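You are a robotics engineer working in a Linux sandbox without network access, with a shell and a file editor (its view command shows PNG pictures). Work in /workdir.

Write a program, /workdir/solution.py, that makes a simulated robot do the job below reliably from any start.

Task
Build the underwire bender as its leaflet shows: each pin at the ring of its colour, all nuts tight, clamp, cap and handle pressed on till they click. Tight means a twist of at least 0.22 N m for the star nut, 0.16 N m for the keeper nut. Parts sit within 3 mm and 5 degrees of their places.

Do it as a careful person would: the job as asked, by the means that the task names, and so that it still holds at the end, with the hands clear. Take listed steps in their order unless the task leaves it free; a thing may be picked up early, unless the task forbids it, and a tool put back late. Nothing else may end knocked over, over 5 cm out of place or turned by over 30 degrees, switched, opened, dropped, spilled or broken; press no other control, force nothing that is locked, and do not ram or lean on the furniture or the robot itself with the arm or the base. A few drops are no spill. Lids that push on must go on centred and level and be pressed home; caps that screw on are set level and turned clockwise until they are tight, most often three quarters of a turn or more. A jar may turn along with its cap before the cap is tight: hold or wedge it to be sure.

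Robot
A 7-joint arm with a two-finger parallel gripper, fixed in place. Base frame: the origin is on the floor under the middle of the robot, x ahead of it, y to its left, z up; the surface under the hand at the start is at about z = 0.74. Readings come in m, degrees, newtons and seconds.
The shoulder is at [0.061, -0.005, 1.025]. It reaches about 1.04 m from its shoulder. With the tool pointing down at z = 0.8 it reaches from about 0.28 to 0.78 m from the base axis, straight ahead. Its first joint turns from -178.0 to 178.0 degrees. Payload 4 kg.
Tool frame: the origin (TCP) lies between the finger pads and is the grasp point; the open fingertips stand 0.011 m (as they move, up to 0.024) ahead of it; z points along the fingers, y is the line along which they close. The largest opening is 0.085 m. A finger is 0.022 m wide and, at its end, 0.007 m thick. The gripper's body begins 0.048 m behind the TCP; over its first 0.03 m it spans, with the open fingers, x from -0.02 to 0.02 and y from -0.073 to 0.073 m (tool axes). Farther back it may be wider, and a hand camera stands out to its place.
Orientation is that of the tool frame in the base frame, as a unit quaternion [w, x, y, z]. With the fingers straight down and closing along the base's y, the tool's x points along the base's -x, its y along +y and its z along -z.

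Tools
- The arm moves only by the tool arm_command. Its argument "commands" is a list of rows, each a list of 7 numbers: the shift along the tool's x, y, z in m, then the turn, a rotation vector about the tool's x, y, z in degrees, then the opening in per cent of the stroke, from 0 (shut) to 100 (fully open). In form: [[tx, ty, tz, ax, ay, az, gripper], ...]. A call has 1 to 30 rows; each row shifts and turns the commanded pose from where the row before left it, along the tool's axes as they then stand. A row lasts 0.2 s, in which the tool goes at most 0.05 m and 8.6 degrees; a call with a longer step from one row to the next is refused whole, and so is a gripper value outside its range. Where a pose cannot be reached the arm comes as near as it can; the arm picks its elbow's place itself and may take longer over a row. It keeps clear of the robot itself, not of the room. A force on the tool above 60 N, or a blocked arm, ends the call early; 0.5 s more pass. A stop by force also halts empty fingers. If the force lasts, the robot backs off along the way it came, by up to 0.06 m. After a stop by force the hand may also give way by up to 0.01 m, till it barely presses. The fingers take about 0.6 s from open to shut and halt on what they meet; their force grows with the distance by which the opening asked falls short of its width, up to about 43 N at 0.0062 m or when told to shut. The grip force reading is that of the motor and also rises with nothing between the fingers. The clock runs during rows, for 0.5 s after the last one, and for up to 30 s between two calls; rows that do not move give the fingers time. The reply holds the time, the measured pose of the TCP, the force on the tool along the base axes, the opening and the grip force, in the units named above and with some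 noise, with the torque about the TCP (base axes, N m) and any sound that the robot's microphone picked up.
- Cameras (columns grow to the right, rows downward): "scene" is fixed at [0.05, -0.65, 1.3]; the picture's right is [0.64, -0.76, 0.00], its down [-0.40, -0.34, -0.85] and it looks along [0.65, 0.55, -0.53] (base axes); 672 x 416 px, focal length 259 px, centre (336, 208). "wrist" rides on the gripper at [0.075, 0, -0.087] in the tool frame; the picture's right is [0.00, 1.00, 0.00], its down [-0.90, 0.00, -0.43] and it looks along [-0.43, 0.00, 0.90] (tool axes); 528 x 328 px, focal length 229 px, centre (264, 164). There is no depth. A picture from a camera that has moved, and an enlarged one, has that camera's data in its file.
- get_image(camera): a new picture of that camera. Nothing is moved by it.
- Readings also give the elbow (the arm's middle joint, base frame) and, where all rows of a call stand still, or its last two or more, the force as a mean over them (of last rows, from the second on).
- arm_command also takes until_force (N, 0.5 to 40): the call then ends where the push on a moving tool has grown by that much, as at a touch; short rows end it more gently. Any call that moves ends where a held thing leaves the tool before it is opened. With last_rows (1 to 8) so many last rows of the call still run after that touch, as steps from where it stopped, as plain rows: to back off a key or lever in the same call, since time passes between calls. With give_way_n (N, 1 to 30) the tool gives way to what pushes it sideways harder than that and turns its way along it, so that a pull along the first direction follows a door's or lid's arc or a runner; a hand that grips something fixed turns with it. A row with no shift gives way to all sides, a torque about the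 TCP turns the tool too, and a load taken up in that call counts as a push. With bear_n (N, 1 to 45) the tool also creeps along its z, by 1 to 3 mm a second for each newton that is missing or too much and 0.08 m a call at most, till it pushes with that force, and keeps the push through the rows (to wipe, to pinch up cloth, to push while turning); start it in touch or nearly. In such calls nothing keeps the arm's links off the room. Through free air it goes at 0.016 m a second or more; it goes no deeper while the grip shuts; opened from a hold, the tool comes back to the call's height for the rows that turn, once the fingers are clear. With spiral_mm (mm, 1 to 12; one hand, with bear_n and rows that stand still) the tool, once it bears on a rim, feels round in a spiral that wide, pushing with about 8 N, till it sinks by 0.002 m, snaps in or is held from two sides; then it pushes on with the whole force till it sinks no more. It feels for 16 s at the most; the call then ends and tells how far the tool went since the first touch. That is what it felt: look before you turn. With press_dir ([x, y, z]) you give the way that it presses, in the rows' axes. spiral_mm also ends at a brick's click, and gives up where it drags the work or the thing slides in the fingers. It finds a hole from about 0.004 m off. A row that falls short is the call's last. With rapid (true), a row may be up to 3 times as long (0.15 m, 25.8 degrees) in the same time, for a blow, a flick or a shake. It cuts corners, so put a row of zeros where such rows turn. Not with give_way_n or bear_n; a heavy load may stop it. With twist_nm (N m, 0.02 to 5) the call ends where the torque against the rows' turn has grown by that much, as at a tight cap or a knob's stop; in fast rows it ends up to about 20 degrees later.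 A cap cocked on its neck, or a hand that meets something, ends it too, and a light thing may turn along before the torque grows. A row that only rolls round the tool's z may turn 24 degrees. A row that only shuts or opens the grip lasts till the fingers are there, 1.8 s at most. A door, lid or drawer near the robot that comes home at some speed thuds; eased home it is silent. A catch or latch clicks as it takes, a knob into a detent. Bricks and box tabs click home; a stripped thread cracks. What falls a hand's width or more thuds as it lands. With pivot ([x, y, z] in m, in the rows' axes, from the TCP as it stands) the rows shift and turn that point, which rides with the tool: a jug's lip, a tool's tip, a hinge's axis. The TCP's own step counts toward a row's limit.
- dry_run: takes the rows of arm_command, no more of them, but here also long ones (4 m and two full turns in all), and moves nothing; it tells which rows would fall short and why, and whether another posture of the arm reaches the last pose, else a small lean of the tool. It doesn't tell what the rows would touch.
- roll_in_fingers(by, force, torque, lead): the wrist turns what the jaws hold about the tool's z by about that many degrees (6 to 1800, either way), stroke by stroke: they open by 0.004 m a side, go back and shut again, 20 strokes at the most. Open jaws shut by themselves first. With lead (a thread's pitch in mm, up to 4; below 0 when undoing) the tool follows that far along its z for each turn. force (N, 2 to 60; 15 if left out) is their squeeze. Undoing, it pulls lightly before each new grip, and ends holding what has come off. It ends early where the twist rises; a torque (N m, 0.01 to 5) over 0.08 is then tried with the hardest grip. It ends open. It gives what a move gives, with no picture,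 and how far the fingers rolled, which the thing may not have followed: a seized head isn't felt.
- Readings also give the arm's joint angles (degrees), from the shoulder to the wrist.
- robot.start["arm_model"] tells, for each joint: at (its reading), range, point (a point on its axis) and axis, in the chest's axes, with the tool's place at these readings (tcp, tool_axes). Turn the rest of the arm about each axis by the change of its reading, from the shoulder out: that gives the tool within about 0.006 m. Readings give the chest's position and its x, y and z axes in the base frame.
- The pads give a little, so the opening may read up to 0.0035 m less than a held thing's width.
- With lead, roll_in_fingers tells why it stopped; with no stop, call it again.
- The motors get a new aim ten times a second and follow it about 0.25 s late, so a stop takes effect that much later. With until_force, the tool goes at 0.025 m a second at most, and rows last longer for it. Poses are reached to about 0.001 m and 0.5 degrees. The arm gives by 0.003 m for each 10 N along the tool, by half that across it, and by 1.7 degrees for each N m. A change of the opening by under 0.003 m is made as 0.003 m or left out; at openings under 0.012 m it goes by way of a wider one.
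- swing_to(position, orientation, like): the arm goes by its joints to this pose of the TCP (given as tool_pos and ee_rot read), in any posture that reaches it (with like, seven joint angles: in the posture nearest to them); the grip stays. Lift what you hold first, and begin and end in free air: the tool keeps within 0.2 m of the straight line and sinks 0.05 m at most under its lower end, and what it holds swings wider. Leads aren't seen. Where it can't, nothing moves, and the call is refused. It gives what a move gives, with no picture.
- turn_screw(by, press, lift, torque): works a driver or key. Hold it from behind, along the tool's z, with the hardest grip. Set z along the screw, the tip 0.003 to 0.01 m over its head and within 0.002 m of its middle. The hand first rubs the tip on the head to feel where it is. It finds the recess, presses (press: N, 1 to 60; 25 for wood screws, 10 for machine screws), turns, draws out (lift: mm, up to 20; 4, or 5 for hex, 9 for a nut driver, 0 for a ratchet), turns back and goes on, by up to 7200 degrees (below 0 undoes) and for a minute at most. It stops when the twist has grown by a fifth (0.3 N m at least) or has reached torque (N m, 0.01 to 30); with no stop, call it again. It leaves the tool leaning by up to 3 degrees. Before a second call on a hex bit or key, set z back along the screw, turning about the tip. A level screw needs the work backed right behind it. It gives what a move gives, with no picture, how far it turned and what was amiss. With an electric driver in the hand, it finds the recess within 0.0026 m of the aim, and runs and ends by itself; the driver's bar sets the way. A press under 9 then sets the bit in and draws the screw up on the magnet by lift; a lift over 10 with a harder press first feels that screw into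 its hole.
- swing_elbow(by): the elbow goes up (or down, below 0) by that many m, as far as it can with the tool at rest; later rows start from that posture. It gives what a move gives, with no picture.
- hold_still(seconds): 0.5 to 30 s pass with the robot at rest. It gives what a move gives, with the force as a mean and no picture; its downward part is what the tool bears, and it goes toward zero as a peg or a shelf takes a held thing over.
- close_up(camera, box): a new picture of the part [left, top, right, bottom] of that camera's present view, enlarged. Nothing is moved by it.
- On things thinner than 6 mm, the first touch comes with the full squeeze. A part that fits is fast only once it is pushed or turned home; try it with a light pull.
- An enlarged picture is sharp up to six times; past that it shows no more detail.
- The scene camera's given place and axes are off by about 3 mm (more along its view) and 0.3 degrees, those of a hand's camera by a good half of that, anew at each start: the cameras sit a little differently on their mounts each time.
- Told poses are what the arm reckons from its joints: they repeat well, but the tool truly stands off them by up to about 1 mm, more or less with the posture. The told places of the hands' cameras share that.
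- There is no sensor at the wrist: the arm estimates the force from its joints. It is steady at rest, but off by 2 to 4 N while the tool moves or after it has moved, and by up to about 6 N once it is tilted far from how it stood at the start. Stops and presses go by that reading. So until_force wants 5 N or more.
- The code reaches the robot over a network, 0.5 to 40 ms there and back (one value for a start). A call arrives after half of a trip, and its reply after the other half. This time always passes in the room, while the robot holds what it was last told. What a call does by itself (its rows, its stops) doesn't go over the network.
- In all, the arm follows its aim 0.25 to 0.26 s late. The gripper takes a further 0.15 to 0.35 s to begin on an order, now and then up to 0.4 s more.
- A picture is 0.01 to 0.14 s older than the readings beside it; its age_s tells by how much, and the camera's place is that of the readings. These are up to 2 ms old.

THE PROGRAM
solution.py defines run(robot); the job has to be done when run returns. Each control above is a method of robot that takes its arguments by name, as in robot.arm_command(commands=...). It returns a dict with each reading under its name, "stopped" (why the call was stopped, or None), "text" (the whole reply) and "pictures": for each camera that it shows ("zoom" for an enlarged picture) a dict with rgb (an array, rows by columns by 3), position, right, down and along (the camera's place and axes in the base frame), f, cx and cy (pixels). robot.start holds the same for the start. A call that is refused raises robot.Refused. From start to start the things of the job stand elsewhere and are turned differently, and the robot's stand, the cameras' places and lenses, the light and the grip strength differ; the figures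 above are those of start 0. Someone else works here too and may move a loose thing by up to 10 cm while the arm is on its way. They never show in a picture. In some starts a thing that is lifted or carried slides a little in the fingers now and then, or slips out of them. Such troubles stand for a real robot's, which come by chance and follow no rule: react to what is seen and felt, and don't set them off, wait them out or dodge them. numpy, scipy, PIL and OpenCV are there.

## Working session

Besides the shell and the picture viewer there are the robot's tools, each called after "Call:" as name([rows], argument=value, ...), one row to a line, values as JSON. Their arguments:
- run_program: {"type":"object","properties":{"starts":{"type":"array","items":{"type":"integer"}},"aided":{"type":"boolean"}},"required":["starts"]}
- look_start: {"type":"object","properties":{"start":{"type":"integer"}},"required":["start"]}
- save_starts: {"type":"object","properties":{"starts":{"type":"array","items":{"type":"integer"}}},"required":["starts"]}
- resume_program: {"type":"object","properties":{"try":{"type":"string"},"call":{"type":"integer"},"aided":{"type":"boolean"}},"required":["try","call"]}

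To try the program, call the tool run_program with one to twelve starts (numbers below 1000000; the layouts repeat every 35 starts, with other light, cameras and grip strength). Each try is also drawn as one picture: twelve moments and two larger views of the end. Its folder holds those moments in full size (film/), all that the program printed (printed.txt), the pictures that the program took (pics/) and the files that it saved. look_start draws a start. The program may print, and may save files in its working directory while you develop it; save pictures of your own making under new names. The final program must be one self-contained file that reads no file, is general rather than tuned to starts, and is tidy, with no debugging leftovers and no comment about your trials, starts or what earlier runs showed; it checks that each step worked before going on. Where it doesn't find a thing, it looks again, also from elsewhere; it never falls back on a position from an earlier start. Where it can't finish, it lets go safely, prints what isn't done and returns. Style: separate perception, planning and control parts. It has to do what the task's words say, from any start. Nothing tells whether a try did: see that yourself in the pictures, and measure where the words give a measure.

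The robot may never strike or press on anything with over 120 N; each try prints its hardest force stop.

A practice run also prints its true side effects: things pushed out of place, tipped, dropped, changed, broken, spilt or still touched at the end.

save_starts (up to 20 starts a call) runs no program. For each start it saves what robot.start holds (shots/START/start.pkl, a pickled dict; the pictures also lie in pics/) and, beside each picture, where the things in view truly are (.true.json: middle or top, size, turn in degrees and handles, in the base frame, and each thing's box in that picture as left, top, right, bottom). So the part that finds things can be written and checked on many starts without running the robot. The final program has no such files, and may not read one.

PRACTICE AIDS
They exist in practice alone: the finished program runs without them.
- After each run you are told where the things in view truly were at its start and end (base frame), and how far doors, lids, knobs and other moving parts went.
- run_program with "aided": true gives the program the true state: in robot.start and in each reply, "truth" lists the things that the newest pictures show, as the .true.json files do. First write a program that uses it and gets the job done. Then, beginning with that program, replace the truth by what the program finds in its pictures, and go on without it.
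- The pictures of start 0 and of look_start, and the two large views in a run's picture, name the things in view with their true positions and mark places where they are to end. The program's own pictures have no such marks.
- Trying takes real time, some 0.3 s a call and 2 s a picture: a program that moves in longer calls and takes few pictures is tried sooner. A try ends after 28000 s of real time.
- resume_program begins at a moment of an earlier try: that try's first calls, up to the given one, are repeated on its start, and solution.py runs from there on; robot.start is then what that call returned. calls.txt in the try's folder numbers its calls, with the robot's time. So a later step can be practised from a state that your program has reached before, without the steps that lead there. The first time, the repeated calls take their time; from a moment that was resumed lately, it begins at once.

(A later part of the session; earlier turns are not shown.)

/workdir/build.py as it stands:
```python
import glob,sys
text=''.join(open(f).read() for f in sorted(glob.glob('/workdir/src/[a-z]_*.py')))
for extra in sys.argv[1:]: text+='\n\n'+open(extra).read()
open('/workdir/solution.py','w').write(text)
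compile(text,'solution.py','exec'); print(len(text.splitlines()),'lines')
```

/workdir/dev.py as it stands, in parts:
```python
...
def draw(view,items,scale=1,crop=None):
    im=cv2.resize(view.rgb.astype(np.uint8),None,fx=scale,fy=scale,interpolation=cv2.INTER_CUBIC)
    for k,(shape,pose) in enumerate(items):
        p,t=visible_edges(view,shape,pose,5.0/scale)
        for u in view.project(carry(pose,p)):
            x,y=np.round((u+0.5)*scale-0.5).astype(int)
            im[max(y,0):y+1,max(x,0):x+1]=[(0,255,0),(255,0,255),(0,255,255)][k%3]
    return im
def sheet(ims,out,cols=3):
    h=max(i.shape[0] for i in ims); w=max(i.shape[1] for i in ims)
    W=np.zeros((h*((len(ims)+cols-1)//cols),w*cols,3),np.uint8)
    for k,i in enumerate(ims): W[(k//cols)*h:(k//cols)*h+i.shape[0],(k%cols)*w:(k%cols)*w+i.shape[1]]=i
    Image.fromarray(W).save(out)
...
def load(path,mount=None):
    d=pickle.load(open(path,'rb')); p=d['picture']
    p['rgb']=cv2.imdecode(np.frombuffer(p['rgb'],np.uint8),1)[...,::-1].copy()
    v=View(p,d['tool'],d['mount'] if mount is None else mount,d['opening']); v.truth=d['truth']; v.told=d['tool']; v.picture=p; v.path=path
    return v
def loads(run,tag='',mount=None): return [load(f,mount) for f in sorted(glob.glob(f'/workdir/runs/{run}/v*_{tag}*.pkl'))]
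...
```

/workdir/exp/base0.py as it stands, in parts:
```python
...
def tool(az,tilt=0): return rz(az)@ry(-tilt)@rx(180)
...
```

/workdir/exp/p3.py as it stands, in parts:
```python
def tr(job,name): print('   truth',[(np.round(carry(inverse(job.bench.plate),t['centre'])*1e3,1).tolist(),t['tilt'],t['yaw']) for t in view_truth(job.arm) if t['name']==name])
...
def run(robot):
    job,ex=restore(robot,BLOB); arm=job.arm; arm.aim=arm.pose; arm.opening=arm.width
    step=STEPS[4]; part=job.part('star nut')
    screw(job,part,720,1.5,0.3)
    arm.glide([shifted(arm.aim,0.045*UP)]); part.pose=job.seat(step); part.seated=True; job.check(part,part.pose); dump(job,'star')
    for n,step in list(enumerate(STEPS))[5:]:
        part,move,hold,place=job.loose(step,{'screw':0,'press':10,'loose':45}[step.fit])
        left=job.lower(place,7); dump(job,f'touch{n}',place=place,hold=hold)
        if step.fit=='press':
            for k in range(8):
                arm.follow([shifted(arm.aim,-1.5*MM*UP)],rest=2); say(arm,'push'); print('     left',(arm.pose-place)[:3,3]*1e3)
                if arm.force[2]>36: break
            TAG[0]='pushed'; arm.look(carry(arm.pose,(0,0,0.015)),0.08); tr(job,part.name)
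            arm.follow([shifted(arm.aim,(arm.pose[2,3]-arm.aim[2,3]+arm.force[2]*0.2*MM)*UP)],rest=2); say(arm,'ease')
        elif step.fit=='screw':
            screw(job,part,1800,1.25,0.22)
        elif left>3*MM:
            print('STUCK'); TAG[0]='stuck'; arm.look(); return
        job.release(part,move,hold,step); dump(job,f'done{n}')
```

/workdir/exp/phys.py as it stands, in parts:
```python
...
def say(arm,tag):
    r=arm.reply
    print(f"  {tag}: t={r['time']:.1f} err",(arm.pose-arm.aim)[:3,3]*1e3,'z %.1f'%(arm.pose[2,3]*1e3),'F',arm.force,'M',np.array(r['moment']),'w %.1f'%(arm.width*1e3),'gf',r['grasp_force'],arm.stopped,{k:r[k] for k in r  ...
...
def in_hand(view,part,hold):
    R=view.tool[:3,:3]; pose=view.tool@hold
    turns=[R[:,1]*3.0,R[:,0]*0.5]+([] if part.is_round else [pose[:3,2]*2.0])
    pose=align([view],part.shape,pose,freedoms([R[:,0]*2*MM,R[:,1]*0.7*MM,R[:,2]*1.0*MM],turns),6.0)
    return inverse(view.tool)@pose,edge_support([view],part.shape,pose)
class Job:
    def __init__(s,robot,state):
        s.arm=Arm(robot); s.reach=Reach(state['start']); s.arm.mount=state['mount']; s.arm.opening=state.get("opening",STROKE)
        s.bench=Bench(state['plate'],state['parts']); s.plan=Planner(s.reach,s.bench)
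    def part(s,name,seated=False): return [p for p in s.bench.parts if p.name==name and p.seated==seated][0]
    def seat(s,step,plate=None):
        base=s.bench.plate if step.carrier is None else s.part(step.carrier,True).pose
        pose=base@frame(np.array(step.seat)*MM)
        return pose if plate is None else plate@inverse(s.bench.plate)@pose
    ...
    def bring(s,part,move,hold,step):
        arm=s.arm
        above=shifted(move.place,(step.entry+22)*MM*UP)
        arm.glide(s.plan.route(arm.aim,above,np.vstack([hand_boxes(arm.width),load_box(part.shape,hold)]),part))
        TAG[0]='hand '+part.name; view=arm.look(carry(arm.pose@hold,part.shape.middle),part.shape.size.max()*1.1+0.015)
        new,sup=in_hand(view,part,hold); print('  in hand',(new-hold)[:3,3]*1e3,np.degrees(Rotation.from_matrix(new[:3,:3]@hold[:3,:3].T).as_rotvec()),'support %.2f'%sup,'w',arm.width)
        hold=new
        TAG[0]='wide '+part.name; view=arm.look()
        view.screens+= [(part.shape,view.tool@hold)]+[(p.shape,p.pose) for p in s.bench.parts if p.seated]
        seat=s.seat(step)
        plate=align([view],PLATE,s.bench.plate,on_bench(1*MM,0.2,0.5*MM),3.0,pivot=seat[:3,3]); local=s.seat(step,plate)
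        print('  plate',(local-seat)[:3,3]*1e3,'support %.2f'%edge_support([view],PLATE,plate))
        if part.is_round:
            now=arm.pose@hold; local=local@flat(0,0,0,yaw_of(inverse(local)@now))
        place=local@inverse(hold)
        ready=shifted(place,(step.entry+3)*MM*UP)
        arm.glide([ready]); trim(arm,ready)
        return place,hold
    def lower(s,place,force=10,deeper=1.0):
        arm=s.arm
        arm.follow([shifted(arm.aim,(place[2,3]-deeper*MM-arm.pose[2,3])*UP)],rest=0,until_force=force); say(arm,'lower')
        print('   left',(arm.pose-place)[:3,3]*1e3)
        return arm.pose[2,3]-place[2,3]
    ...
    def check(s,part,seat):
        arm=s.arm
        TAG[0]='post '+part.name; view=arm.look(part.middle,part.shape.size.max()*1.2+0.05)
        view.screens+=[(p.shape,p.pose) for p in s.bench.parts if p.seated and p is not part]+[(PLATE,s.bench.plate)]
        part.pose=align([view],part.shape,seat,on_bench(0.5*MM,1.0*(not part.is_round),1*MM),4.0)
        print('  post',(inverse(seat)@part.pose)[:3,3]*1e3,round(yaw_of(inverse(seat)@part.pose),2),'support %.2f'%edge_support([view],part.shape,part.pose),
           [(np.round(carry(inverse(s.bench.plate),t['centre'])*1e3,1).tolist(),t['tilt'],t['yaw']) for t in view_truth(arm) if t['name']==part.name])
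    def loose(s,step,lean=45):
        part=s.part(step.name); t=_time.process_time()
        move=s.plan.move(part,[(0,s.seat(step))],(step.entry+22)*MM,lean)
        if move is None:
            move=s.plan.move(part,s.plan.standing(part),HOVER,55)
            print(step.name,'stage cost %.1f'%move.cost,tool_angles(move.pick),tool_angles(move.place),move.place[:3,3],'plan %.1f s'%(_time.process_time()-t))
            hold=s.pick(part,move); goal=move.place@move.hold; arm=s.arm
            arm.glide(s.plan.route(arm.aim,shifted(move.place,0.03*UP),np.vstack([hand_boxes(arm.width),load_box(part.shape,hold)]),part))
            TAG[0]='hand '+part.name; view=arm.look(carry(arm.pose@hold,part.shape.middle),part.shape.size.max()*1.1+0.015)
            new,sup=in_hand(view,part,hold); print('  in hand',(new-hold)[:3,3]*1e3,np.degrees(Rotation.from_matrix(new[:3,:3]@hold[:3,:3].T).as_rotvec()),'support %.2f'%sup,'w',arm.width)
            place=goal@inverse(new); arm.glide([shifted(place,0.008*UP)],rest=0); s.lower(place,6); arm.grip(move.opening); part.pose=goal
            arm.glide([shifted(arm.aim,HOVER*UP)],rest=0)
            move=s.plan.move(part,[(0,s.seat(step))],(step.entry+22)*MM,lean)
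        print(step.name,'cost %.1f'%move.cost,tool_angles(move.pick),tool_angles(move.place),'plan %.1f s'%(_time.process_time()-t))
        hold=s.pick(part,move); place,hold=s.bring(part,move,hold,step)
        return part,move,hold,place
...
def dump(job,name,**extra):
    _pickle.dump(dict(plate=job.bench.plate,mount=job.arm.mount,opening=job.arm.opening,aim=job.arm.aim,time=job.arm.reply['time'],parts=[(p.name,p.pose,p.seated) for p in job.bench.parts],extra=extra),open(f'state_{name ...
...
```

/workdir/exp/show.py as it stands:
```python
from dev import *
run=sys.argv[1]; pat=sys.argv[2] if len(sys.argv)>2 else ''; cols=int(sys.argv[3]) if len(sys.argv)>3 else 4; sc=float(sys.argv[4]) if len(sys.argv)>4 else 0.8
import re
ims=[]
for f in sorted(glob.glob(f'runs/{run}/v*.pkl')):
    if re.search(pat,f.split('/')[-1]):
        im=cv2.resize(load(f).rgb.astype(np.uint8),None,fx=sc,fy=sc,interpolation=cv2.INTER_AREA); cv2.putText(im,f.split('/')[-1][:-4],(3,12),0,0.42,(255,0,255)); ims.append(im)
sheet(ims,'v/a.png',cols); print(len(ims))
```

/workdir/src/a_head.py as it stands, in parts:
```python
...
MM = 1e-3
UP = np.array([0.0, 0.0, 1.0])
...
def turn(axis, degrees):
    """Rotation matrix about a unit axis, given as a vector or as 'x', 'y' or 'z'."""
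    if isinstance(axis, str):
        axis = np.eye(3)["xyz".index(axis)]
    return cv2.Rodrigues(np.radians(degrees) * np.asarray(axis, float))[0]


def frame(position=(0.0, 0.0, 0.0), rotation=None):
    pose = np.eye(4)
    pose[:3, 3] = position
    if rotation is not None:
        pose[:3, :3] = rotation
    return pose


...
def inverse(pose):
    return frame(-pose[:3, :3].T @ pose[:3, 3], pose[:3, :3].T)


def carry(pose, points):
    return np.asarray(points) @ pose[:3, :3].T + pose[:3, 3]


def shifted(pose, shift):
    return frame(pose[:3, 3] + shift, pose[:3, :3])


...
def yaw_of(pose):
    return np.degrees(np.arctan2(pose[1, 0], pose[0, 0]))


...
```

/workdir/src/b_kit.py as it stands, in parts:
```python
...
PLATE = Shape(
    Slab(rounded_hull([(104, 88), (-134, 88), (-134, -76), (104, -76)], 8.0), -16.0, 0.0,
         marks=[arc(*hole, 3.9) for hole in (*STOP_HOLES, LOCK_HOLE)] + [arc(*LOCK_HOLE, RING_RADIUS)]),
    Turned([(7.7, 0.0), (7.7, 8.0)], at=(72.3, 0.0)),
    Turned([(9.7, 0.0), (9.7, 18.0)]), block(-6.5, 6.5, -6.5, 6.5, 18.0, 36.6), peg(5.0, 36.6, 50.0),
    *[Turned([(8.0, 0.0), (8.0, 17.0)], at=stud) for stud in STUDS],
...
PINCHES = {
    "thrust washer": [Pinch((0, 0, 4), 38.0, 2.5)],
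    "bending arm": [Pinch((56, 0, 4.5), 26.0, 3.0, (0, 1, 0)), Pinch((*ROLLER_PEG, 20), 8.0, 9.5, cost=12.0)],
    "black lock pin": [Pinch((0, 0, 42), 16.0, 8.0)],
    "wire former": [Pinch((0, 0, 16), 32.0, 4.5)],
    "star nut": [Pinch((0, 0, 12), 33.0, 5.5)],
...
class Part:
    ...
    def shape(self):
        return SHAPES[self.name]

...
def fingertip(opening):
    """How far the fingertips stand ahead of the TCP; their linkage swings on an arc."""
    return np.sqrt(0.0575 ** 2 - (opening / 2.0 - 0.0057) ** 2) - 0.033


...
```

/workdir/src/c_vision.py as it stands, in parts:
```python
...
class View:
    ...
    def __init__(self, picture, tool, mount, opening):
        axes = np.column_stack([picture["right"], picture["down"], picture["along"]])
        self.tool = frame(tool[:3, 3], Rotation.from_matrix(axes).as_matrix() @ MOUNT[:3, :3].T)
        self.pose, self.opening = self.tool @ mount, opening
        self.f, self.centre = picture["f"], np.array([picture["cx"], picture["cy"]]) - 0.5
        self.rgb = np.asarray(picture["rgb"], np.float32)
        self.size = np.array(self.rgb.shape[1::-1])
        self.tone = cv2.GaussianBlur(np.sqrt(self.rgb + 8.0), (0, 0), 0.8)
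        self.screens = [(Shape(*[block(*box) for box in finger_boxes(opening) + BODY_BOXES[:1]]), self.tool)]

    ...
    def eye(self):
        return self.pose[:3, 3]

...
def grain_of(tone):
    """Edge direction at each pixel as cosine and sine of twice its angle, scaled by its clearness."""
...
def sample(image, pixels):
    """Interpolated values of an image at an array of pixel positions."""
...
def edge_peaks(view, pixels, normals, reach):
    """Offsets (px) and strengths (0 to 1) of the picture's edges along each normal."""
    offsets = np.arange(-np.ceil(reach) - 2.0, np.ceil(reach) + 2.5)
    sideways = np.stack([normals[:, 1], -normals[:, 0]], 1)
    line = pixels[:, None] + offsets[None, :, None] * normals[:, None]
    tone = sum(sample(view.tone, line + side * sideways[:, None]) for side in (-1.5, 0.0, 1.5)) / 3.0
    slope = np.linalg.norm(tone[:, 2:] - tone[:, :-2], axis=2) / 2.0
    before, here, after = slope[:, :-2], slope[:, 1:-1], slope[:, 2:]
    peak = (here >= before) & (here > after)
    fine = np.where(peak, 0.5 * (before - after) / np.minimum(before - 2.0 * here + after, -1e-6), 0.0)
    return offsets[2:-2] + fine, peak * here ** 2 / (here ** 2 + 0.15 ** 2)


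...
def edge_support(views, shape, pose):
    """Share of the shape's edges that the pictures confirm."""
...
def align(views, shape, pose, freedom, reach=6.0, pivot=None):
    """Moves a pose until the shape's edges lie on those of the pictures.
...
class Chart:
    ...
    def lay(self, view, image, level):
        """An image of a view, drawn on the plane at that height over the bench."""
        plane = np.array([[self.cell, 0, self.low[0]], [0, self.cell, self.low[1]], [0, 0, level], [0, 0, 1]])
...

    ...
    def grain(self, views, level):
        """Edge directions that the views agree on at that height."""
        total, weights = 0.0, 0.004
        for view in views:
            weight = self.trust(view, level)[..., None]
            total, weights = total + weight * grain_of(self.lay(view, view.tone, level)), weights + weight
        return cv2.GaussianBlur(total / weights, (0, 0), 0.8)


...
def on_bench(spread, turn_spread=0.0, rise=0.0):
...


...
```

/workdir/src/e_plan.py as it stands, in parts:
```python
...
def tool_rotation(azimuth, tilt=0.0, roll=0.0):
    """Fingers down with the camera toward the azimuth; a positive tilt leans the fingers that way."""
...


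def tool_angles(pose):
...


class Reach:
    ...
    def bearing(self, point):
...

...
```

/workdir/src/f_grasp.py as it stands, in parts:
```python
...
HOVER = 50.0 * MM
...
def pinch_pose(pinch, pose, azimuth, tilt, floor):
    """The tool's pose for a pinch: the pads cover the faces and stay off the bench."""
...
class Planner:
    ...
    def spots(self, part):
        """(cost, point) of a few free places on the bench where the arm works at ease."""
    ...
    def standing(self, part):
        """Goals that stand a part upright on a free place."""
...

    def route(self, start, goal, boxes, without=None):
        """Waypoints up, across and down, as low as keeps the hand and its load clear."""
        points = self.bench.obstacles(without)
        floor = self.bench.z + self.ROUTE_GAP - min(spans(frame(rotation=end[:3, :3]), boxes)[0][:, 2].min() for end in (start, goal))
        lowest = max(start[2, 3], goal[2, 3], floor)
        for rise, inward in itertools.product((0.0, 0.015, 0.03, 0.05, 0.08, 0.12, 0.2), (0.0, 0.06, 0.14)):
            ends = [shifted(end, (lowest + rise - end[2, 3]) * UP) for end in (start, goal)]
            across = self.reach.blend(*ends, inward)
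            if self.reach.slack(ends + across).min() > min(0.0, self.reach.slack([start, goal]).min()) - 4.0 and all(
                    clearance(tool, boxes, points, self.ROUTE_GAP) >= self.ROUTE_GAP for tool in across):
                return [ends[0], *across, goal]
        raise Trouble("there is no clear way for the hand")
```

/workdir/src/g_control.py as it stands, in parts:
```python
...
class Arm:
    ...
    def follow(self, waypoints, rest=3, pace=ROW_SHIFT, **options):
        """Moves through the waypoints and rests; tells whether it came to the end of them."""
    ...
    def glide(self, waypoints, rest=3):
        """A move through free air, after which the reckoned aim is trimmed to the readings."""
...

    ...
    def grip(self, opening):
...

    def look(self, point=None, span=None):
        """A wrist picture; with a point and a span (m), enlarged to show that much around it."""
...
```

Call:
resume_program(try="014_start0", call=102, aided=true)

```text
start 0: the program crashed; ended at 384 s after 45 calls; force stops 0; side effects: none; picture: runs/015_start0/film.png
truly, at the start (base frame, m): thrust washer middle [0.404, 0.273, 0.744], turned 179.0 degrees; bending arm middle [0.593, 0.4, 0.757], turned -18.0 degrees; black lock pin middle [0.439, 0.053, 0.766], turned -93.0 degrees; green stop pin middle [0.609, 0.003, 0.78], turned -90.0 degrees; wire former middle [0.692, 0.537, 0.751], turned -14.0 degrees; bending roller middle [0.534, 0.493, 0.747], turned -14.0 degrees; guide roller middle [0.44, -0.046, 0.747], turned -10.0 degrees; guide roller middle [0.478, 0.041, 0.747], turned -73.0 degrees; guide roller middle [0.438, 0.114, 0.747], turned -163.0 degrees; keeper plate middle [0.722, -0.105, 0.744], turned -58.0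 degrees; star nut middle [0.534, 0.566, 0.749], turned 176.0 degrees; wire clamp middle [0.458, 0.455, 0.748], turned 13.0 degrees; roller cap middle [0.587, 0.575, 0.746], turned 52.0 degrees; arm handle middle [0.625, -0.05, 0.752], turned 128.0 degrees; keeper nut middle [0.511, -0.132, 0.749], turned 98.0 degrees; keeper nut middle [0.648, -0.138, 0.749], turned -113.0 degrees
truly, at the end (base frame, m): bending arm middle [0.569, 0.128, 0.781], turned -90.0 degrees; black lock pin middle [0.569, 0.094, 0.771], turned -59.0 degrees; wire former middle [0.569, 0.18, 0.785], turned -90.0 degrees; bending roller middle [0.569, 0.129, 0.781], turned -40.0 degrees; guide roller middle [0.44, -0.046, 0.747], turned -10.0 degrees; guide roller middle [0.478, 0.041, 0.747], turned -73.0 degrees; guide roller middle [0.438, 0.114, 0.747], turned -163.0 degrees; keeper plate middle [0.722, -0.105, 0.744], turned -58.0 degrees; star nut middle [0.569, 0.191, 0.805], turned 143.0 degrees; wire clamp middle [0.534, 0.198, 0.794], turned -57.0 degrees; arm handle middle [0.625, -0.05, 0.752], turned 128.0 degrees; keeper nut middle [0.511, -0.132, 0.749], turned 98.0 degrees; keeper nut middle [0.648, -0.138, 0.749], turned -113.0 degrees; underwire bender leaflet middle [0.81, 0.199, 0.873], turned -93.0 degrees; end stop middle [0.494, 0.625, 0.747], turned -90.0 degrees; yellow plug middle [0.625, -0.225, 0.747], turned -90.0 degrees
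821.5 F [ 0.4 -0.2  3.1] M [ 0.11  0.41 -0.09] w 17.5 gf 43.3 None {'mean force': [0.34, -0.31, 2.89]}
     left [0.31 0.15 7.63]
  push: t=374.0 err [-0.6 -0.4 -0.8] z 817.6 F [-1.9  2.6 -0.1] M [-0.3   0.25 -0.02] w 17.5 gf 42.8 None {'mean force': [-1.3, 1.7, 1.43]}
     left [-0.59  0.15  3.73]
  push: t=375.1 err [-0.6 -0.3  0.2] z 817.1 F [-3.8  2.   2.5] M [-0.27  0.25 -0.04] w 17.5 gf 42.8 None {'mean force': [-3.7, 2.1, 2.49]}
     left [-0.59  0.25  3.23]
  push: t=376.2 err [-0.8 -0.4 -0. ] z 815.4 F [-3.5  2.4  2. ] M [-0.37  0.2  -0.06] w 17.5 gf 43.1 None {'mean force': [-3.5, 2.34, 1.99]}
     left [-0.79  0.15  1.53]
  push: t=377.4 err [-0.6  0.   0.7] z 814.6 F [-3.   2.5  2.4] M [-0.41  0.29 -0.07] w 17.5 gf 42.5 None {'mean force': [-3.38, 2.28, 2.41]}
     left [-0.59  0.55  0.73]
  push: t=378.5 err [-0.6 -0.1  1.4] z 813.8 F [-4.1  1.6  3.2] M [-0.31  0.17 -0.07] w 17.5 gf 42.7 None {'mean force': [-4.06, 1.67, 3.32]}
     left [-0.59  0.45 -0.07]
  push: t=379.6 err [-0.6 -0.1  2.9] z 813.8 F [-5.1  1.1  6.7] M [-0.31  0.2  -0.07] w 17.5 gf 42.7 None {'mean force': [-5.07, 1.18, 6.53]}
     left [-0.59  0.45 -0.07]
  push: t=380.7 err [-0.6 -0.1  4.4] z 813.8 F [-5.7  0.9  8.3] M [-0.32  0.2  -0.07] w 17.5 gf 43.3 None {'mean force': [-5.68, 0.91, 8.51]}
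     left [-0.59  0.45 -0.07]
   truth [([-5.9, -35.9, 38.5], 2, -60.0)]
  ease: t=381.9 err [-0.4  -0.1  -0.66] z 814.8 F [-2.9  2.8  0.5] M [-0.4   0.24 -0.07] w 17.5 gf 42.4 None {'mean force': [-2.73, 2.62, 0.42]}
  open: t=383.0 err [ 0.9  -0.3   0.34] z 815.8 F [ 0.5 -0.3  0.5] M [-0.06  0.24 -0.01] w 26.4 gf 0.2 None {'mean force': [-1.0, 0.89, 0.69]}
  post [-0.26 -0.46  0.  ] 0.0 support 0.70 [([-5.9, -35.9, 38.5], 0, -57.0)]
Traceback (most recent call last):
  File "solution.py", line 1155, in run
    part,move,hold,place=job.loose(step,{'screw':0,'press':10,'loose':45}[step.fit])
                         ~~~~~~~~~^^^^^^^^^^^^^^^^^^^^^^^^^^^^^^^^^^^^^^^^^^^^^^^^^^
  File "solution.py", line 1111, in loose
    print(step.name,'stage cost %.1f'%move.cost,tool_angles(move.pick),tool_angles(move.place),move.place[:3,3],'plan %.1f s'%(_time.process_time()-t))
                                      ^^^^^^^^^
AttributeError: 'NoneType' object has no attribute 'cost'
```

```bash
cd /workdir; head -40 runs/015_start0/printed.txt | cut -c1-420; python3 exp/show.py 015_start0
```

```text
    ['moment: [-0.18, 0.37, 0.05]', 'grip_width: 0.0485', 'grasp_force: 0.2', 'joint angles: [20.3, 44.0, 0.2, 82.7, -0.8, 53.2, -20.4]', 'fingers rolled: 11.0', 'strokes: 2', 'stopped: the twist at the wrist rose to the torque asked for']
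  roll: t=330.8 err [0. 0. 0.] z 830.2 F [2.1 1.3 0.9] M [-0.18  0.37  0.05] w 48.5 gf 0.2 the twist at the wrist rose to the torque asked for {'mean force': [2.11, 1.37, 0.94], 'fingers rolled': 11.0, 'strokes': 2}
   truth [([1.2, -0.9, 49.5], 0, 143.0)]
  post [ 0.45 -0.33  0.1 ] 0.0 support 0.77 [([1.2, -0.9, 49.5], 0, 143.0)]
bending roller cost 13.1 [120. -10.  -0.] [ 94.02 -10.    -0.  ] plan 0.6 s
  seen [ 0.63  0.75 -0.61] 0.0 support 0.76
  down: t=341.3 err [ 0.09 -0.71  0.71] z 767.8 F [2.2 2.3 2.2] M [-0.26  0.55 -0.08] w 32.4 gf 0.0 None {'mean force': [2.18, 2.22, 2.12]}
  grip: t=342.4 err [ 0.29 -0.51  0.21] z 767.3 F [2.5 0.5 1.7] M [ 0.    0.58 -0.07] w 23.5 gf 43.1 None {'mean force': [2.47, 0.96, 1.88]}
  lift: t=343.5 err [-0.51  0.19  0.01] z 817.1 F [ 0.2  0.2 -1.4] M [-0.04  0.07 -0.01] w 23.5 gf 42.6 None 
  in hand [-1.09  0.12  0.88] [-0.13 -1.02  0.  ] support 0.79 w 0.0235
  plate [ 0.21 -0.12  0.36] support 0.87
   trim 2 [-0.03  0.22  0.35] 0.19
  lower: t=354.0 err [ 0.43 -0.08 -0.1 ] z 801.3 F [0.9 1.  0.8] M [-0.03  0.19  0.1 ] w 23.5 gf 43.1 None 
   left [-0.27 -0.52 -0.75]
  open: t=355.1 err [ 0.43 -0.08 -0.1 ] z 801.3 F [0.8 1.  1.2] M [-0.02  0.19  0.1 ] w 32.4 gf 0.2 None {'mean force': [0.81, 0.98, 1.09]}
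  post [-0.26 -0.09  0.37] 0.0 support 0.81 [([63.2, -1.0, 25.5], 0, -40.0)]
wire clamp cost 3.5 [50. -0. -0.] [-23.04  -0.     0.  ] plan 0.1 s
  seen [-0.38  1.29 -0.21] 0.0 support 0.79
  down: t=363.5 err [-0.32 -0.29  0.21] z 767.9 F [1.6 0.5 2.5] M [-0.18  0.36  0.06] w 26.4 gf 0.0 None {'mean force': [1.69, 0.53, 2.41]}
  grip: t=364.6 err [-0.22 -0.29  0.31] z 768.0 F [1.7 0.4 2.6] M [-0.17  0.37  0.07] w 17.5 gf 42.7 None {'mean force': [1.64, 0.5, 2.5]}
  lift: t=365.6 err [-0.72 -0.39 -0.39] z 817.3 F [-1.5  0.4 -0.4] M [-0.1  -0.04  0.03] w 17.5 gf 42.9 None 
  in hand [-1.04  0.2   1.1 ] [-0.37 -1.42  0.  ] support 0.66 w 0.0175
  plate [ 0.09 -0.18  0.12] support 0.83
   trim 0 [ 0.09  0.05 -0.23] 0.17
  lower: t=371.8 err [0. 0. 0.] z 821.4 F [ 2.3 -0.4 -0.7] M [ 0.05  0.46 -0.08] w 17.5 gf 42.8 stopped in row 1: the force on the tool changed by as much as was asked; the commanded pose now lies on the row's line, as far along as the tool got {'stopped in row 1': "the force on the tool changed by as much as was asked; the commanded pose now lies on the row's line, as far along as the tool got"}
   left [0.01 0.55 7.53]
  push: t=372.9 err [ 0.3 -0.4  1.6] z 821.5 F [ 0.4 -0.2  3.1] M [ 0.11  0.41 -0.09] w 17.5 gf 43.3 None {'mean force': [0.34, -0.31, 2.89]}
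     left [0.31 0.15 7.63]
  push: t=374.0 err [-0.6 -0.4 -0.8] z 817.6 F [-1.9  2.6 -0.1] M [-0.3   0.25 -0.02] w 17.5 gf 42.8 None {'mean force': [-1.3, 1.7, 1.43]}
     left [-0.59  0.15  3.73]
  push: t=375.1 err [-0.6 -0.3  0.2] z 817.1 F [-3.8  2.   2.5] M [-0.27  0.25 -0.04] w 17.5 gf 42.8 None {'mean force': [-3.7, 2.1, 2.49]}
     left [-0.59  0.25  3.23]
  push: t=376.2 err [-0.8 -0.4 -0. ] z 815.4 F [-3.5  2.4  2. ] M [-0.37  0.2  -0.06] w 17.5 gf 43.1 None {'mean force': [-3.5, 2.34, 1.99]}
     left [-0.79  0.15  1.53]
  push: t=377.4 err [-0.6  0.   0.7] z 814.6 F [-3.   2.5  2.4] M [-0.41  0.29 -0.07] w 17.5 gf 42.5 None {'mean force': [-3.38, 2.28, 2.41]}
     left [-0.59  0.55  0.73]
  push: t=378.5 err [-0.6 -0.1  1.4] z 813.8 F [-4.1  1.6  3.2] M [-0.31  0.17 -0.07] w 17.5 gf 42.7 None {'mean force': [-4.06, 1.67, 3.32]}
     left [-0.59  0.45 -0.07]
  push: t=379.6 err [-0.6 -0.1  2.9] z 813.8 F [-5.1  1.1  6.7] M [-0.31  0.2  -0.07] w 17.5 gf 42.7 None {'mean force': [-5.07, 1.18, 6.53]}
     left [-0.59  0.45 -0.07]
11
```

View /workdir/v/a.png

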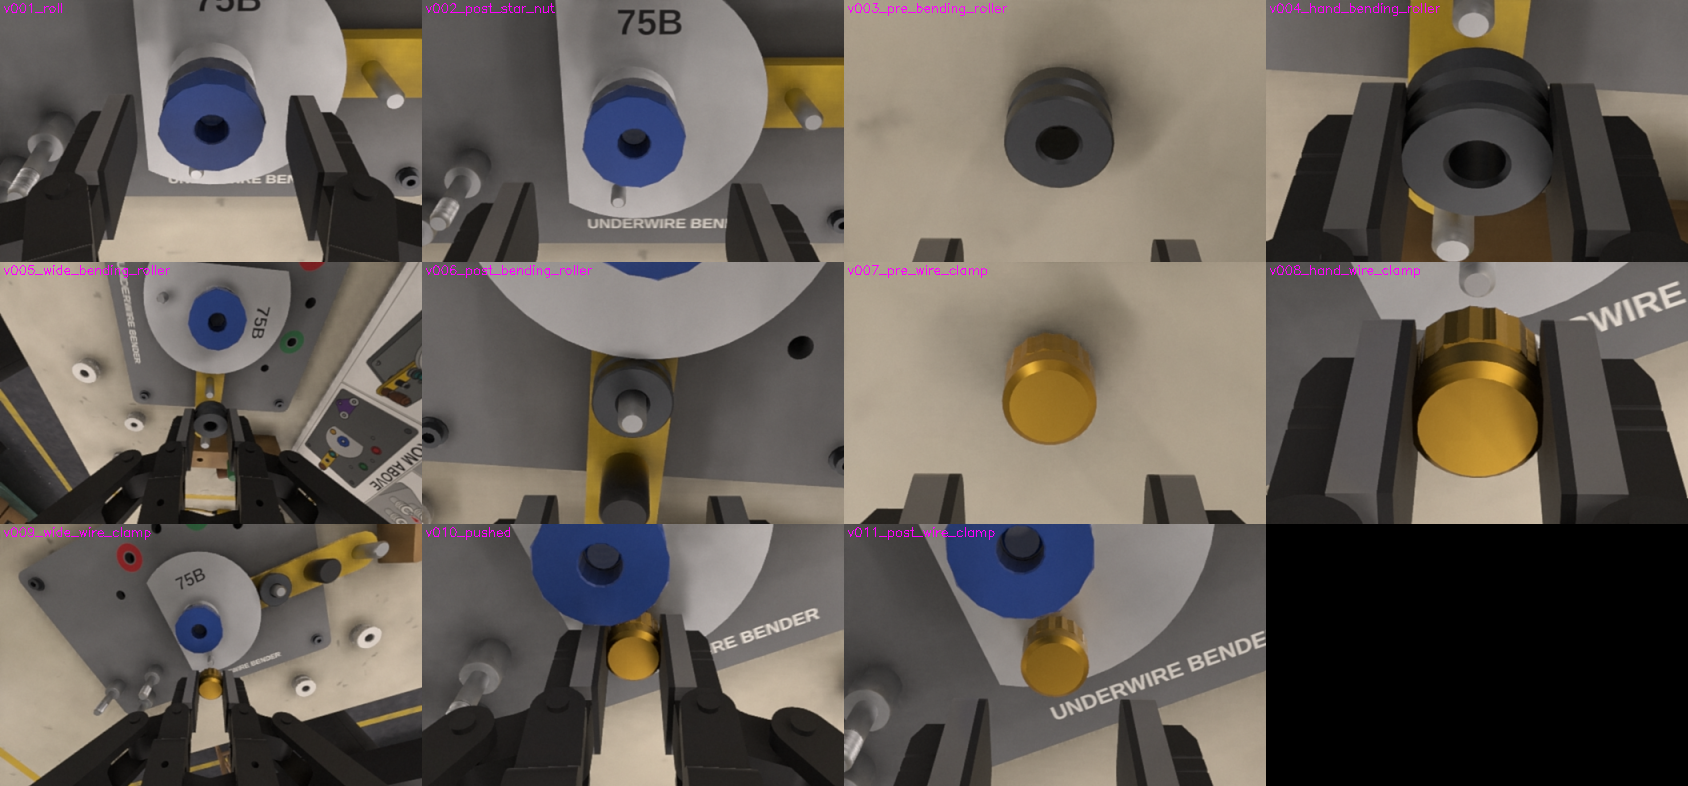

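```bash
cd /workdir && cat > exp/edge.py <<'E'
from dev import *
from scipy.special import erf
from scipy.optimize import curve_fit
for run in ('010_start0','010_start7','010_start12'):
    plate,mount=pickle.load(open(f'runs/{run}/he.pkl','rb'))
    v=loads(run,'fing',mount)[1]
    # the plate's hole/edges are soft; use the silhouette of the finger carrier against the bench
    g=v.rgb.mean(2); 
    best=None
    for x0 in (range(150,200),):
        prof=[]
        for y in range(175,200):
            row=g[y,120:215]; d=np.abs(np.diff(row)); k=d.argmax(); mid=(row[k-7:k-4].mean()+row[k+5:k+8].mean())/2
            xs=np.arange(k-7,k+9); c=np.interp(-mid,-row[k-1:k+3],np.arange(k-1,k+3))
            prof+=list(zip(xs-c,row[xs]))
    prof=np.array(prof)
    for e in (0.5,1,1.5,2.2):
        y=(prof[:,1]/255)**e
        f=lambda x,a,b,c,s:a+(b-a)*0.5*(1+erf((x-c)/s/2**.5))
        p,_=curve_fit(f,prof[:,0],y,[y.max(),y.min(),0,1]); back=np.maximum(f(prof[:,0],*p),0)**(1/e)*255
        print(run,e,p[2:],'rms',np.std(back-prof[:,1]).round(2))
    print([round(prof[np.abs(prof[:,0]-x)<0.3,1].mean()) for x in np.arange(-4,4.1,0.5)])
E
python3 exp/edge.py
```

```text
010_start0 0.5 [0.17 0.7 ] rms 2.41
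010_start0 1 [-0.    0.69] rms 2.37
010_start0 1.5 [-0.15  0.65] rms 2.38
010_start0 2.2 [-0.33  0.57] rms 2.68
[162, 162, 163, 165, 166, 162, 153, 126, 93, 64, 37, 28, 28, 29, 29, 30, 30]
010_start7 0.5 [0.15 0.54] rms 3.8
010_start7 1 [0.02 0.54] rms 3.79
010_start7 1.5 [-0.1  0.5] rms 3.8
010_start7 2.2 [-0.23  0.43] rms 3.98
[125, 123, 124, 123, 128, 126, 125, 111, 72, 53, 25, 19, 21, 23, 23, 23, 23]
010_start12 0.5 [0.13 0.53] rms 8.02
010_start12 1 [0.01 0.53] rms 8.01
010_start12 1.5 [-0.1   0.49] rms 8.02
010_start12 2.2 [-0.23  0.43] rms 8.08
[111, 108, 111, 110, 115, 113, 113, 94, 67, 43, 26, 20, 22, 24, 24, 25, 25]
```

```bash
cd /workdir && python3 - <<'E'
s=open('src/c_vision.py').read()
s=s.replace('''        self.tone = cv2.GaussianBlur(np.sqrt(self.rgb + 8.0), (0, 0), 0.8)
''','''        self.smooth = cv2.GaussianBlur(self.rgb, (0, 0), 0.7)
''')
s=s.replace('''    tone = sum(sample(view.tone, line + side * sideways[:, None]) for side in (-1.5, 0.0, 1.5)) / 3.0
    slope = np.linalg.norm(tone[:, 2:] - tone[:, :-2], axis=2) / 2.0
''','''    colours = sum(sample(view.smooth, line + side * sideways[:, None]) for side in (-1.5, 0.0, 1.5)) / 3.0
    slope = np.linalg.norm(colours[:, 2:] - colours[:, :-2], axis=2) / 2.0
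''')
s=s.replace('''    return offsets[2:-2] + fine, peak * here ** 2 / (here ** 2 + 0.15 ** 2)''','''    return offsets[2:-2] + fine, peak * here ** 2 / (here ** 2 + 0.09 * (colours[:, 2:-2].mean(2) + 8.0))''')
s=s.replace("grain_of(self.lay(view, view.tone, level))","grain_of(self.lay(view, np.sqrt(view.smooth + 8.0), level))")
open('src/c_vision.py','w').write(s)
E
cat > exp/ov.py <<'E'
from dev import *
exec(open('exp/phys.py').read().split('class Job')[0])
ims=[]
for run,pat in [('012_start0','hand_thrust'),('012_start0','hand_black'),('014_start0','hand_star'),('015_start0','hand_bending'),('015_start0','hand_wire'),('012_start0','hand_wire')]:
    v=loads(run,pat)[-1]; name=v.path.split('hand_')[1][:-4].replace('_',' '); part=Part(name); p=PINCHES[name][0]
    tilt=20 if 'former' in name else 0
    hold=inverse(pinch_pose(p,np.eye(4),-35.87+89.87 if tilt else 0,tilt,-1))
    new,s=in_hand(v,part,hold); print(name,(new-hold)[:3,3]*1e3,s)
    ims.append(draw(v,[(part.shape,v.tool@new)],2)[:,180:880])
sheet(ims,'v/a.png',3)
E
python3 exp/ov.py
```

```text
thrust washer [-1.35  0.1   1.  ] 0.7568322897292034
black lock pin [-0.95 -0.33  0.45] 0.6975299817636373
star nut [-1.47  0.13  1.55] 0.6974131757337964
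bending roller [0.95 0.1  0.87] 0.35908979705294486
wire clamp [-0.68  0.22  1.34] 0.6899091437845166
wire former [ 0.44  0.09 -0.45] 0.7916129666551902
```

View /workdir/v/a.png

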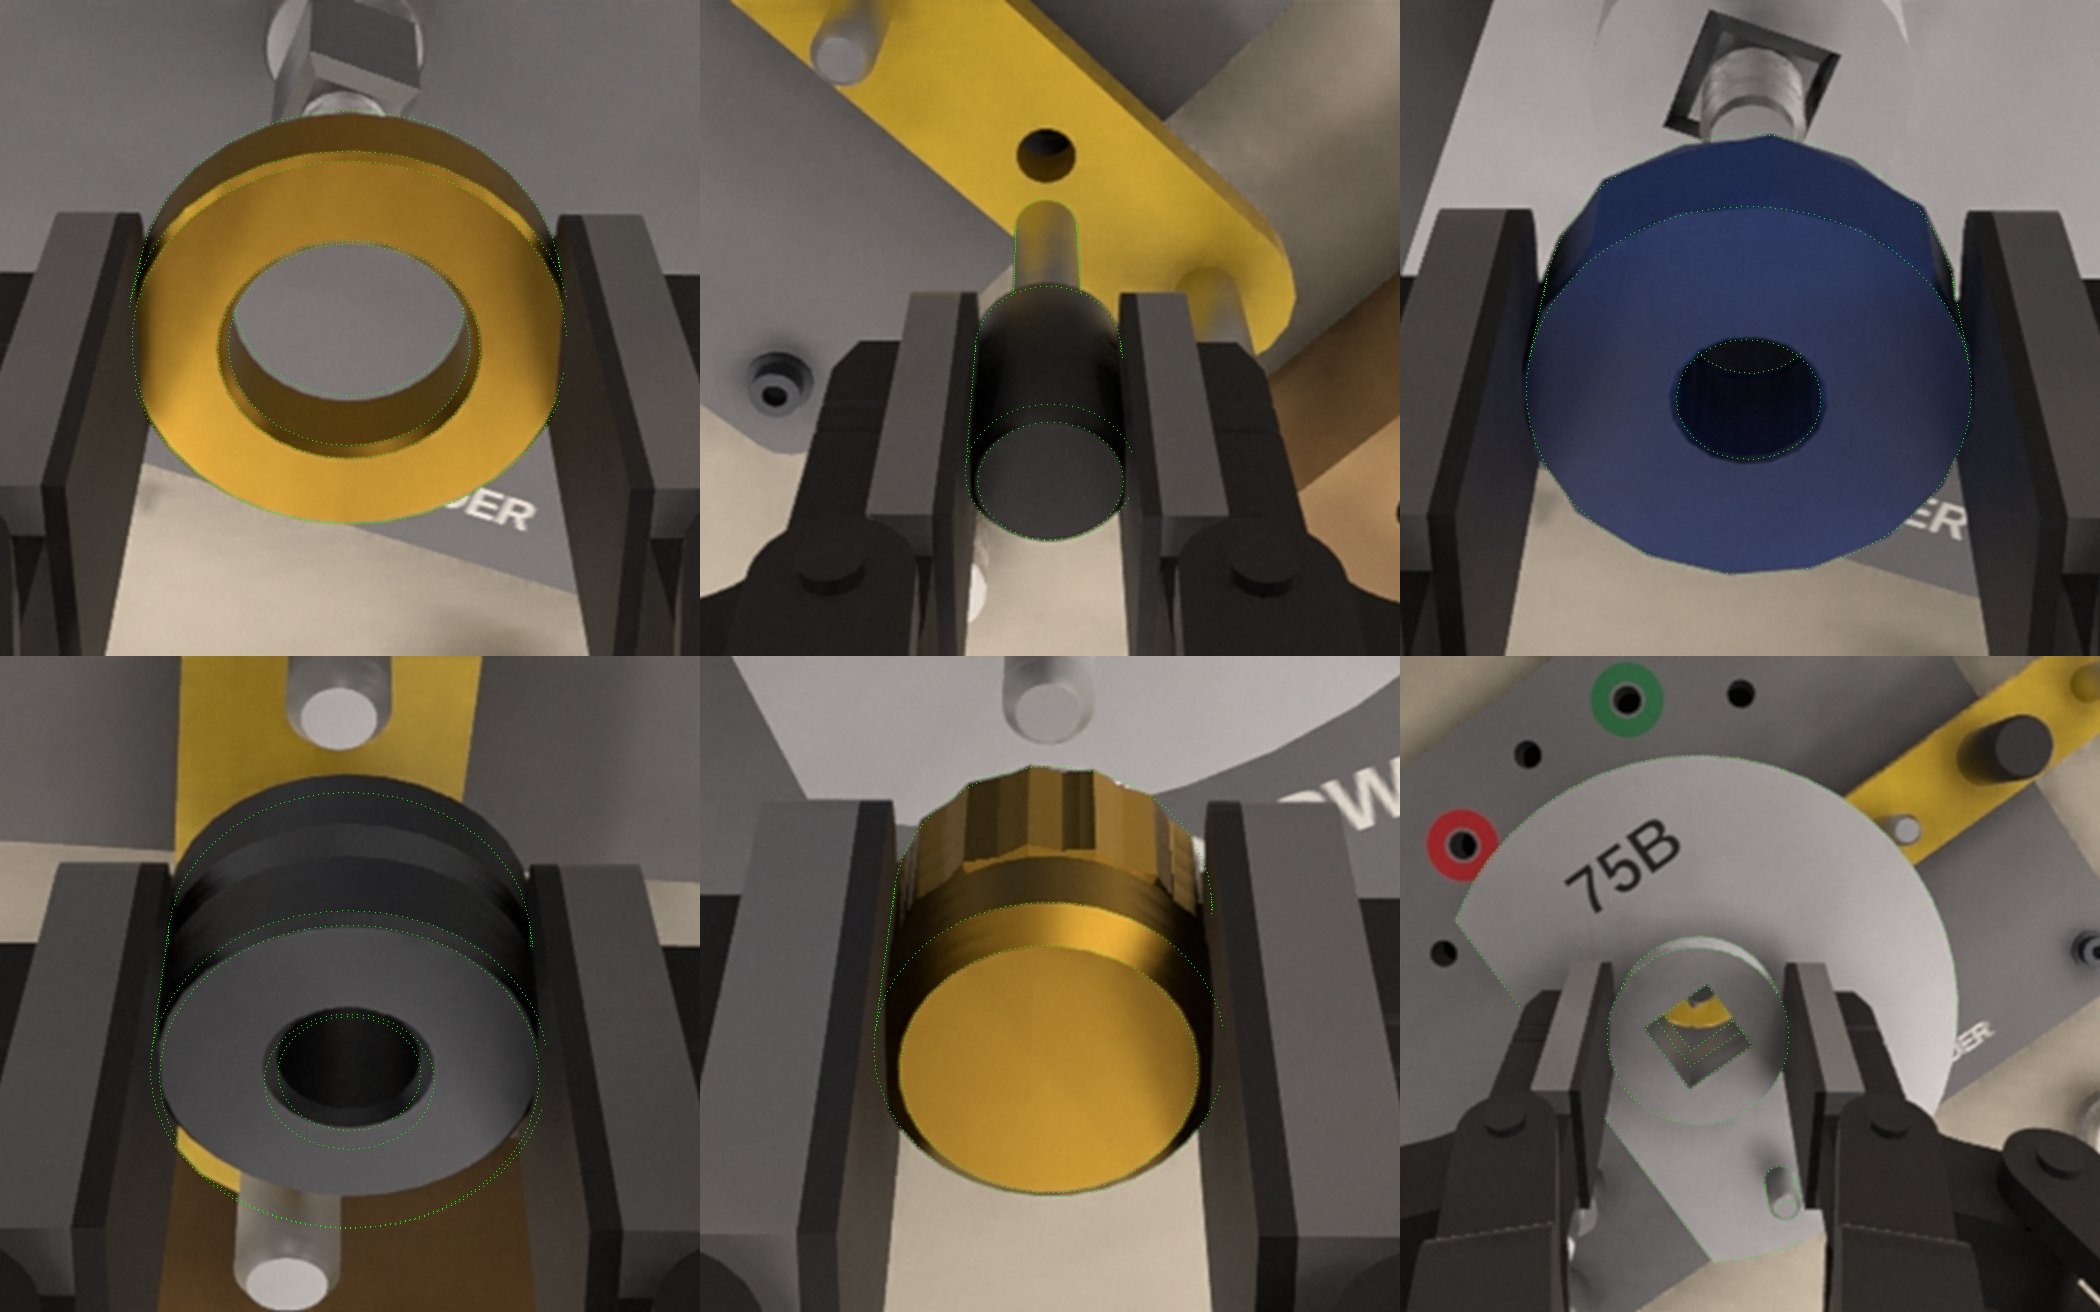

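```bash
cd /workdir && python3 - <<'E'
s=open('src/f_grasp.py').read()
s=s.replace('''    def route(self''','''    def lying(self, part):
        """Goals that lay a round part down with its top toward the robot, ready to be stood up."""
        goals = []
        for cost, point in self.spots(part):
            for off in (0.0, -25.0, 25.0, -50.0, 50.0):
                axes = turn("z", self.reach.bearing(point) + off) @ turn("y", -90.0)
                goals.append((cost + (off / 30.0) ** 2,
                              frame(point + part.shape.size[0] / 2.0 * UP - axes @ part.shape.middle, axes)))
        return goals

    def route(self''')
open('src/f_grasp.py','w').write(s)
s=open('exp/phys.py').read()
s=s.replace('''        if move is None:
            move=s.plan.move(part,s.plan.standing(part),HOVER,55)
''','''        for rep in range(3):
            if move is not None: break
            move=s.plan.move(part,s.plan.standing(part),HOVER,55) or s.plan.move(part,s.plan.lying(part),HOVER,55)
''')
s=s.replace("place=goal@inverse(new); arm","place=goal@inverse(new); print('   to',tool_angles(place)); arm")
s=s.replace('''        if part.is_round:
            now''','''        if step.carrier:
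            car=s.part(step.carrier,True); start=plate@inverse(s.bench.plate)@car.pose
            view.screens=[x for x in view.screens if x[0] is not car.shape]+[(PLATE,plate)]
            got=align([view],car.shape,start,on_bench(0.5*MM,1.5,0.3*MM),4.0,pivot=start[:3,3]); new=got@frame(np.array(step.seat)*MM)
            print('  carrier',(new-local)[:3,3]*1e3,round(yaw_of(inverse(start)@got),2),'support %.2f'%edge_support([view],car.shape,got)); local=new
            car.pose=s.bench.plate@inverse(plate)@got
        if part.is_round:
            now''')
s=s.replace("R[:,2]*1.0*MM],turns","R[:,2]*0.1*MM],turns")
s=s.replace("        new,sup=in_hand(view,part,hold);","        _pickle.dump(hold,open('hold%03d.pkl'%view.number,'wb')); new,sup=in_hand(view,part,hold);")
open('exp/phys.py','w').write(s)
s=open('exp/p3.py').read()
a=s.index("        if step.fit=='press':"); b=s.index("        elif step.fit=='screw'")
s=s[:a]+'''        if step.fit=='press':
            if left>3*MM:
                for k in range(3):
                    if job.lower(place,10)<3*MM: break
            tr(job,part.name)
            if step.name!='roller cap':
                arm.grip(move.opening); seat=place@hold; top=carry(seat,(0,0,part.shape.box[1,2]))
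                R=tool_rotation(tool_angles(place)[0]); press=frame(top+fingertip(0)*UP,R)
                arm.glide([shifted(arm.aim,0.045*UP)]); part.pose=seat; job.check(part,seat); arm.grip(0)
                arm.glide([shifted(press,0.012*UP)]); place=press; hold=inverse(press)@seat
                job.lower(press,6)
            for k in range(12):
                arm.follow([shifted(arm.aim,-2.5*MM*UP)],rest=2); say(arm,'push'); print('     left',(arm.pose-place)[:3,3]*1e3)
                if arm.force[2]>45 or 'click' in arm.reply['text']: break
            print(arm.reply['text'][-200:])
            TAG[0]='pushed'; arm.look(carry(arm.pose,(0,0,0.015)),0.08); tr(job,part.name)
            arm.follow([shifted(arm.aim,(arm.pose[2,3]-arm.aim[2,3]+2*MM)*UP)],rest=2); say(arm,'ease')
'''+s[b:]
open('exp/p3.py','w').write(s)
E
python3 build.py exp/log.py exp/phys.py exp/state0.py exp/blobbed.py exp/p3.py
```

```text
1195 lines
```

Call:
resume_program(try="014_start0", call=102, aided=true)

```text
start 0: the program crashed; ended at 399 s after 56 calls; force stops 0; side effects: none; picture: runs/016_start0/film.png
truly, at the start (base frame, m): thrust washer middle [0.404, 0.273, 0.744], turned 179.0 degrees; bending arm middle [0.593, 0.4, 0.757], turned -18.0 degrees; black lock pin middle [0.439, 0.053, 0.766], turned -93.0 degrees; green stop pin middle [0.609, 0.003, 0.78], turned -90.0 degrees; wire former middle [0.692, 0.537, 0.751], turned -14.0 degrees; bending roller middle [0.534, 0.493, 0.747], turned -14.0 degrees; guide roller middle [0.44, -0.046, 0.747], turned -10.0 degrees; guide roller middle [0.478, 0.041, 0.747], turned -73.0 degrees; guide roller middle [0.438, 0.114, 0.747], turned -163.0 degrees; keeper plate middle [0.722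, -0.105, 0.744], turned -58.0 degrees; star nut middle [0.534, 0.566, 0.749], turned 176.0 degrees; wire clamp middle [0.458, 0.455, 0.748], turned 13.0 degrees; roller cap middle [0.587, 0.575, 0.746], turned 52.0 degrees; arm handle middle [0.625, -0.05, 0.752], turned 128.0 degrees; keeper nut middle [0.511, -0.132, 0.749], turned 98.0 degrees; keeper nut middle [0.648, -0.138, 0.749], turned -113.0 degrees
truly, at the end (base frame, m): bending arm middle [0.569, 0.128, 0.781], turned -90.0 degrees; green stop pin middle [0.609, 0.003, 0.78], turned -90.0 degrees; red stop pin middle [0.653, 0.003, 0.78], turned -90.0 degrees; wire former middle [0.569, 0.18, 0.785], turned -90.0 degrees; guide roller middle [0.44, -0.046, 0.747], turned -10.0 degrees; guide roller middle [0.478, 0.041, 0.747], turned -73.0 degrees; guide roller middle [0.438, 0.114, 0.747], turned -163.0 degrees; keeper plate middle [0.722, -0.105, 0.744], turned -58.0 degrees; star nut middle [0.569, 0.191, 0.805], turned 141.0 degrees; arm handle middle [0.625, -0.05, 0.752], turned 128.0 degrees; keeper nut middle [0.511, -0.132, 0.749], turned 98.0 degrees; keeper nut middle [0.648, -0.138, 0.749], turned -113.0 degrees; yellow plug middle [0.625, -0.225, 0.747], turned -90.0 degrees; yellow lead middle [0.516, -0.275, 0.743]; yellow plug middle [0.625, -0.325, 0.747], turned -90.0 degrees; underwire bender leaflet middle [0.81, 0.199, 0.873], turned -93.0 degrees
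  0.04] w 0.0 gf 32.6 None {'mean force': [-8.76, -3.67, 32.18]}
     left [-0.7   0.96 -0.46]
  push: t=388.9 err [ 0.   0.2 18.7] z 824.4 F [-10.3  -4.4  37.6] M [-0.09  0.56  0.03] w 0.0 gf 33.1 None {'mean force': [-10.38, -4.39, 37.48]}
     left [-0.7   0.96 -0.46]
  push: t=390.0 err [ 0.   0.2 21.2] z 824.4 F [-11.5  -4.9  41. ] M [-0.1   0.57  0.03] w 0.0 gf 33.1 None {'mean force': [-11.49, -4.89, 41.04]}
     left [-0.7   0.96 -0.46]
  push: t=391.2 err [ 0.   0.2 23.7] z 824.4 F [-13.1  -5.6  46.4] M [-0.1   0.62  0.02] w 0.0 gf 33.3 None {'mean force': [-13.07, -5.58, 46.2]}
     left [-0.7   0.96 -0.46]
3072, 0.131, 1.3399]
joints allow a turn about the tool's z of: [180.0, -270.0]
chest position: [-0.0011, -0.0004, 1.0246]
chest axes: [[1.0, 0.0, 0.0011], [0.0, 1.0, 0.0004], [-0.0011, -0.0004, 1.0]]
   truth [([-5.9, -36.9, 37.5], 1, -60.0)]
  ease: t=392.3 err [ 0.4 -0.7  0.1] z 826.5 F [ 0.5 -0.3  2.5] M [-0.02  0.2   0.02] w 0.0 gf 34.8 None {'mean force': [0.36, -0.63, 2.76]}
  open: t=393.6 err [ 0.4 -0.7  0.1] z 826.5 F [ 0.5 -0.4  2.5] M [-0.01  0.2   0.02] w 25.9 gf 0.0 None {'mean force': [0.47, -0.38, 2.45]}
  post [-0.21 -0.   -0.31] 0.0 support 0.82 [([-4.9, -36.9, 37.5], 0, -60.0)]
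arm handle stage cost 21.8 [-67.  -0.  -0.] [80.95 -0.   -0.  ] [ 0.59 -0.08  0.76] plan 0.4 s
Traceback (most recent call last):
  File "solution.py", line 1172, in run
    part,move,hold,place=job.loose(step,{'screw':0,'press':10,'loose':45}[step.fit])
                         ~~~~~~~~~^^^^^^^^^^^^^^^^^^^^^^^^^^^^^^^^^^^^^^^^^^^^^^^^^^
  File "solution.py", line 1129, in loose
    hold=s.pick(part,move); goal=move.place@move.hold; arm=s.arm
  File "solution.py", line 1072, in pick
    pose=align([view],part.shape,part.pose,on_bench(3*MM,3.0*(lying or not part.is_round),0.4*MM),10.0)
                                           ~~~~~~~~^^^^^^^^^^^^^^^^^^^^^^^^^^^^^^^^^^^^^^^^^^^^^^
  File "solution.py", line 622, in on_bench
    return freedoms([(spread, 0, 0), (0, spread, 0)] + [(0, 0, rise)] * (rise > 0), [(0, 0, turn_spread)] * (turn_spread > 0))
                                                                                    ~~~~~~~~~~~~~~~~~~~~~~^~~~~~~~~~~~~~~~~~~
TypeError: can't multiply sequence by non-int of type 'numpy.bool'
```

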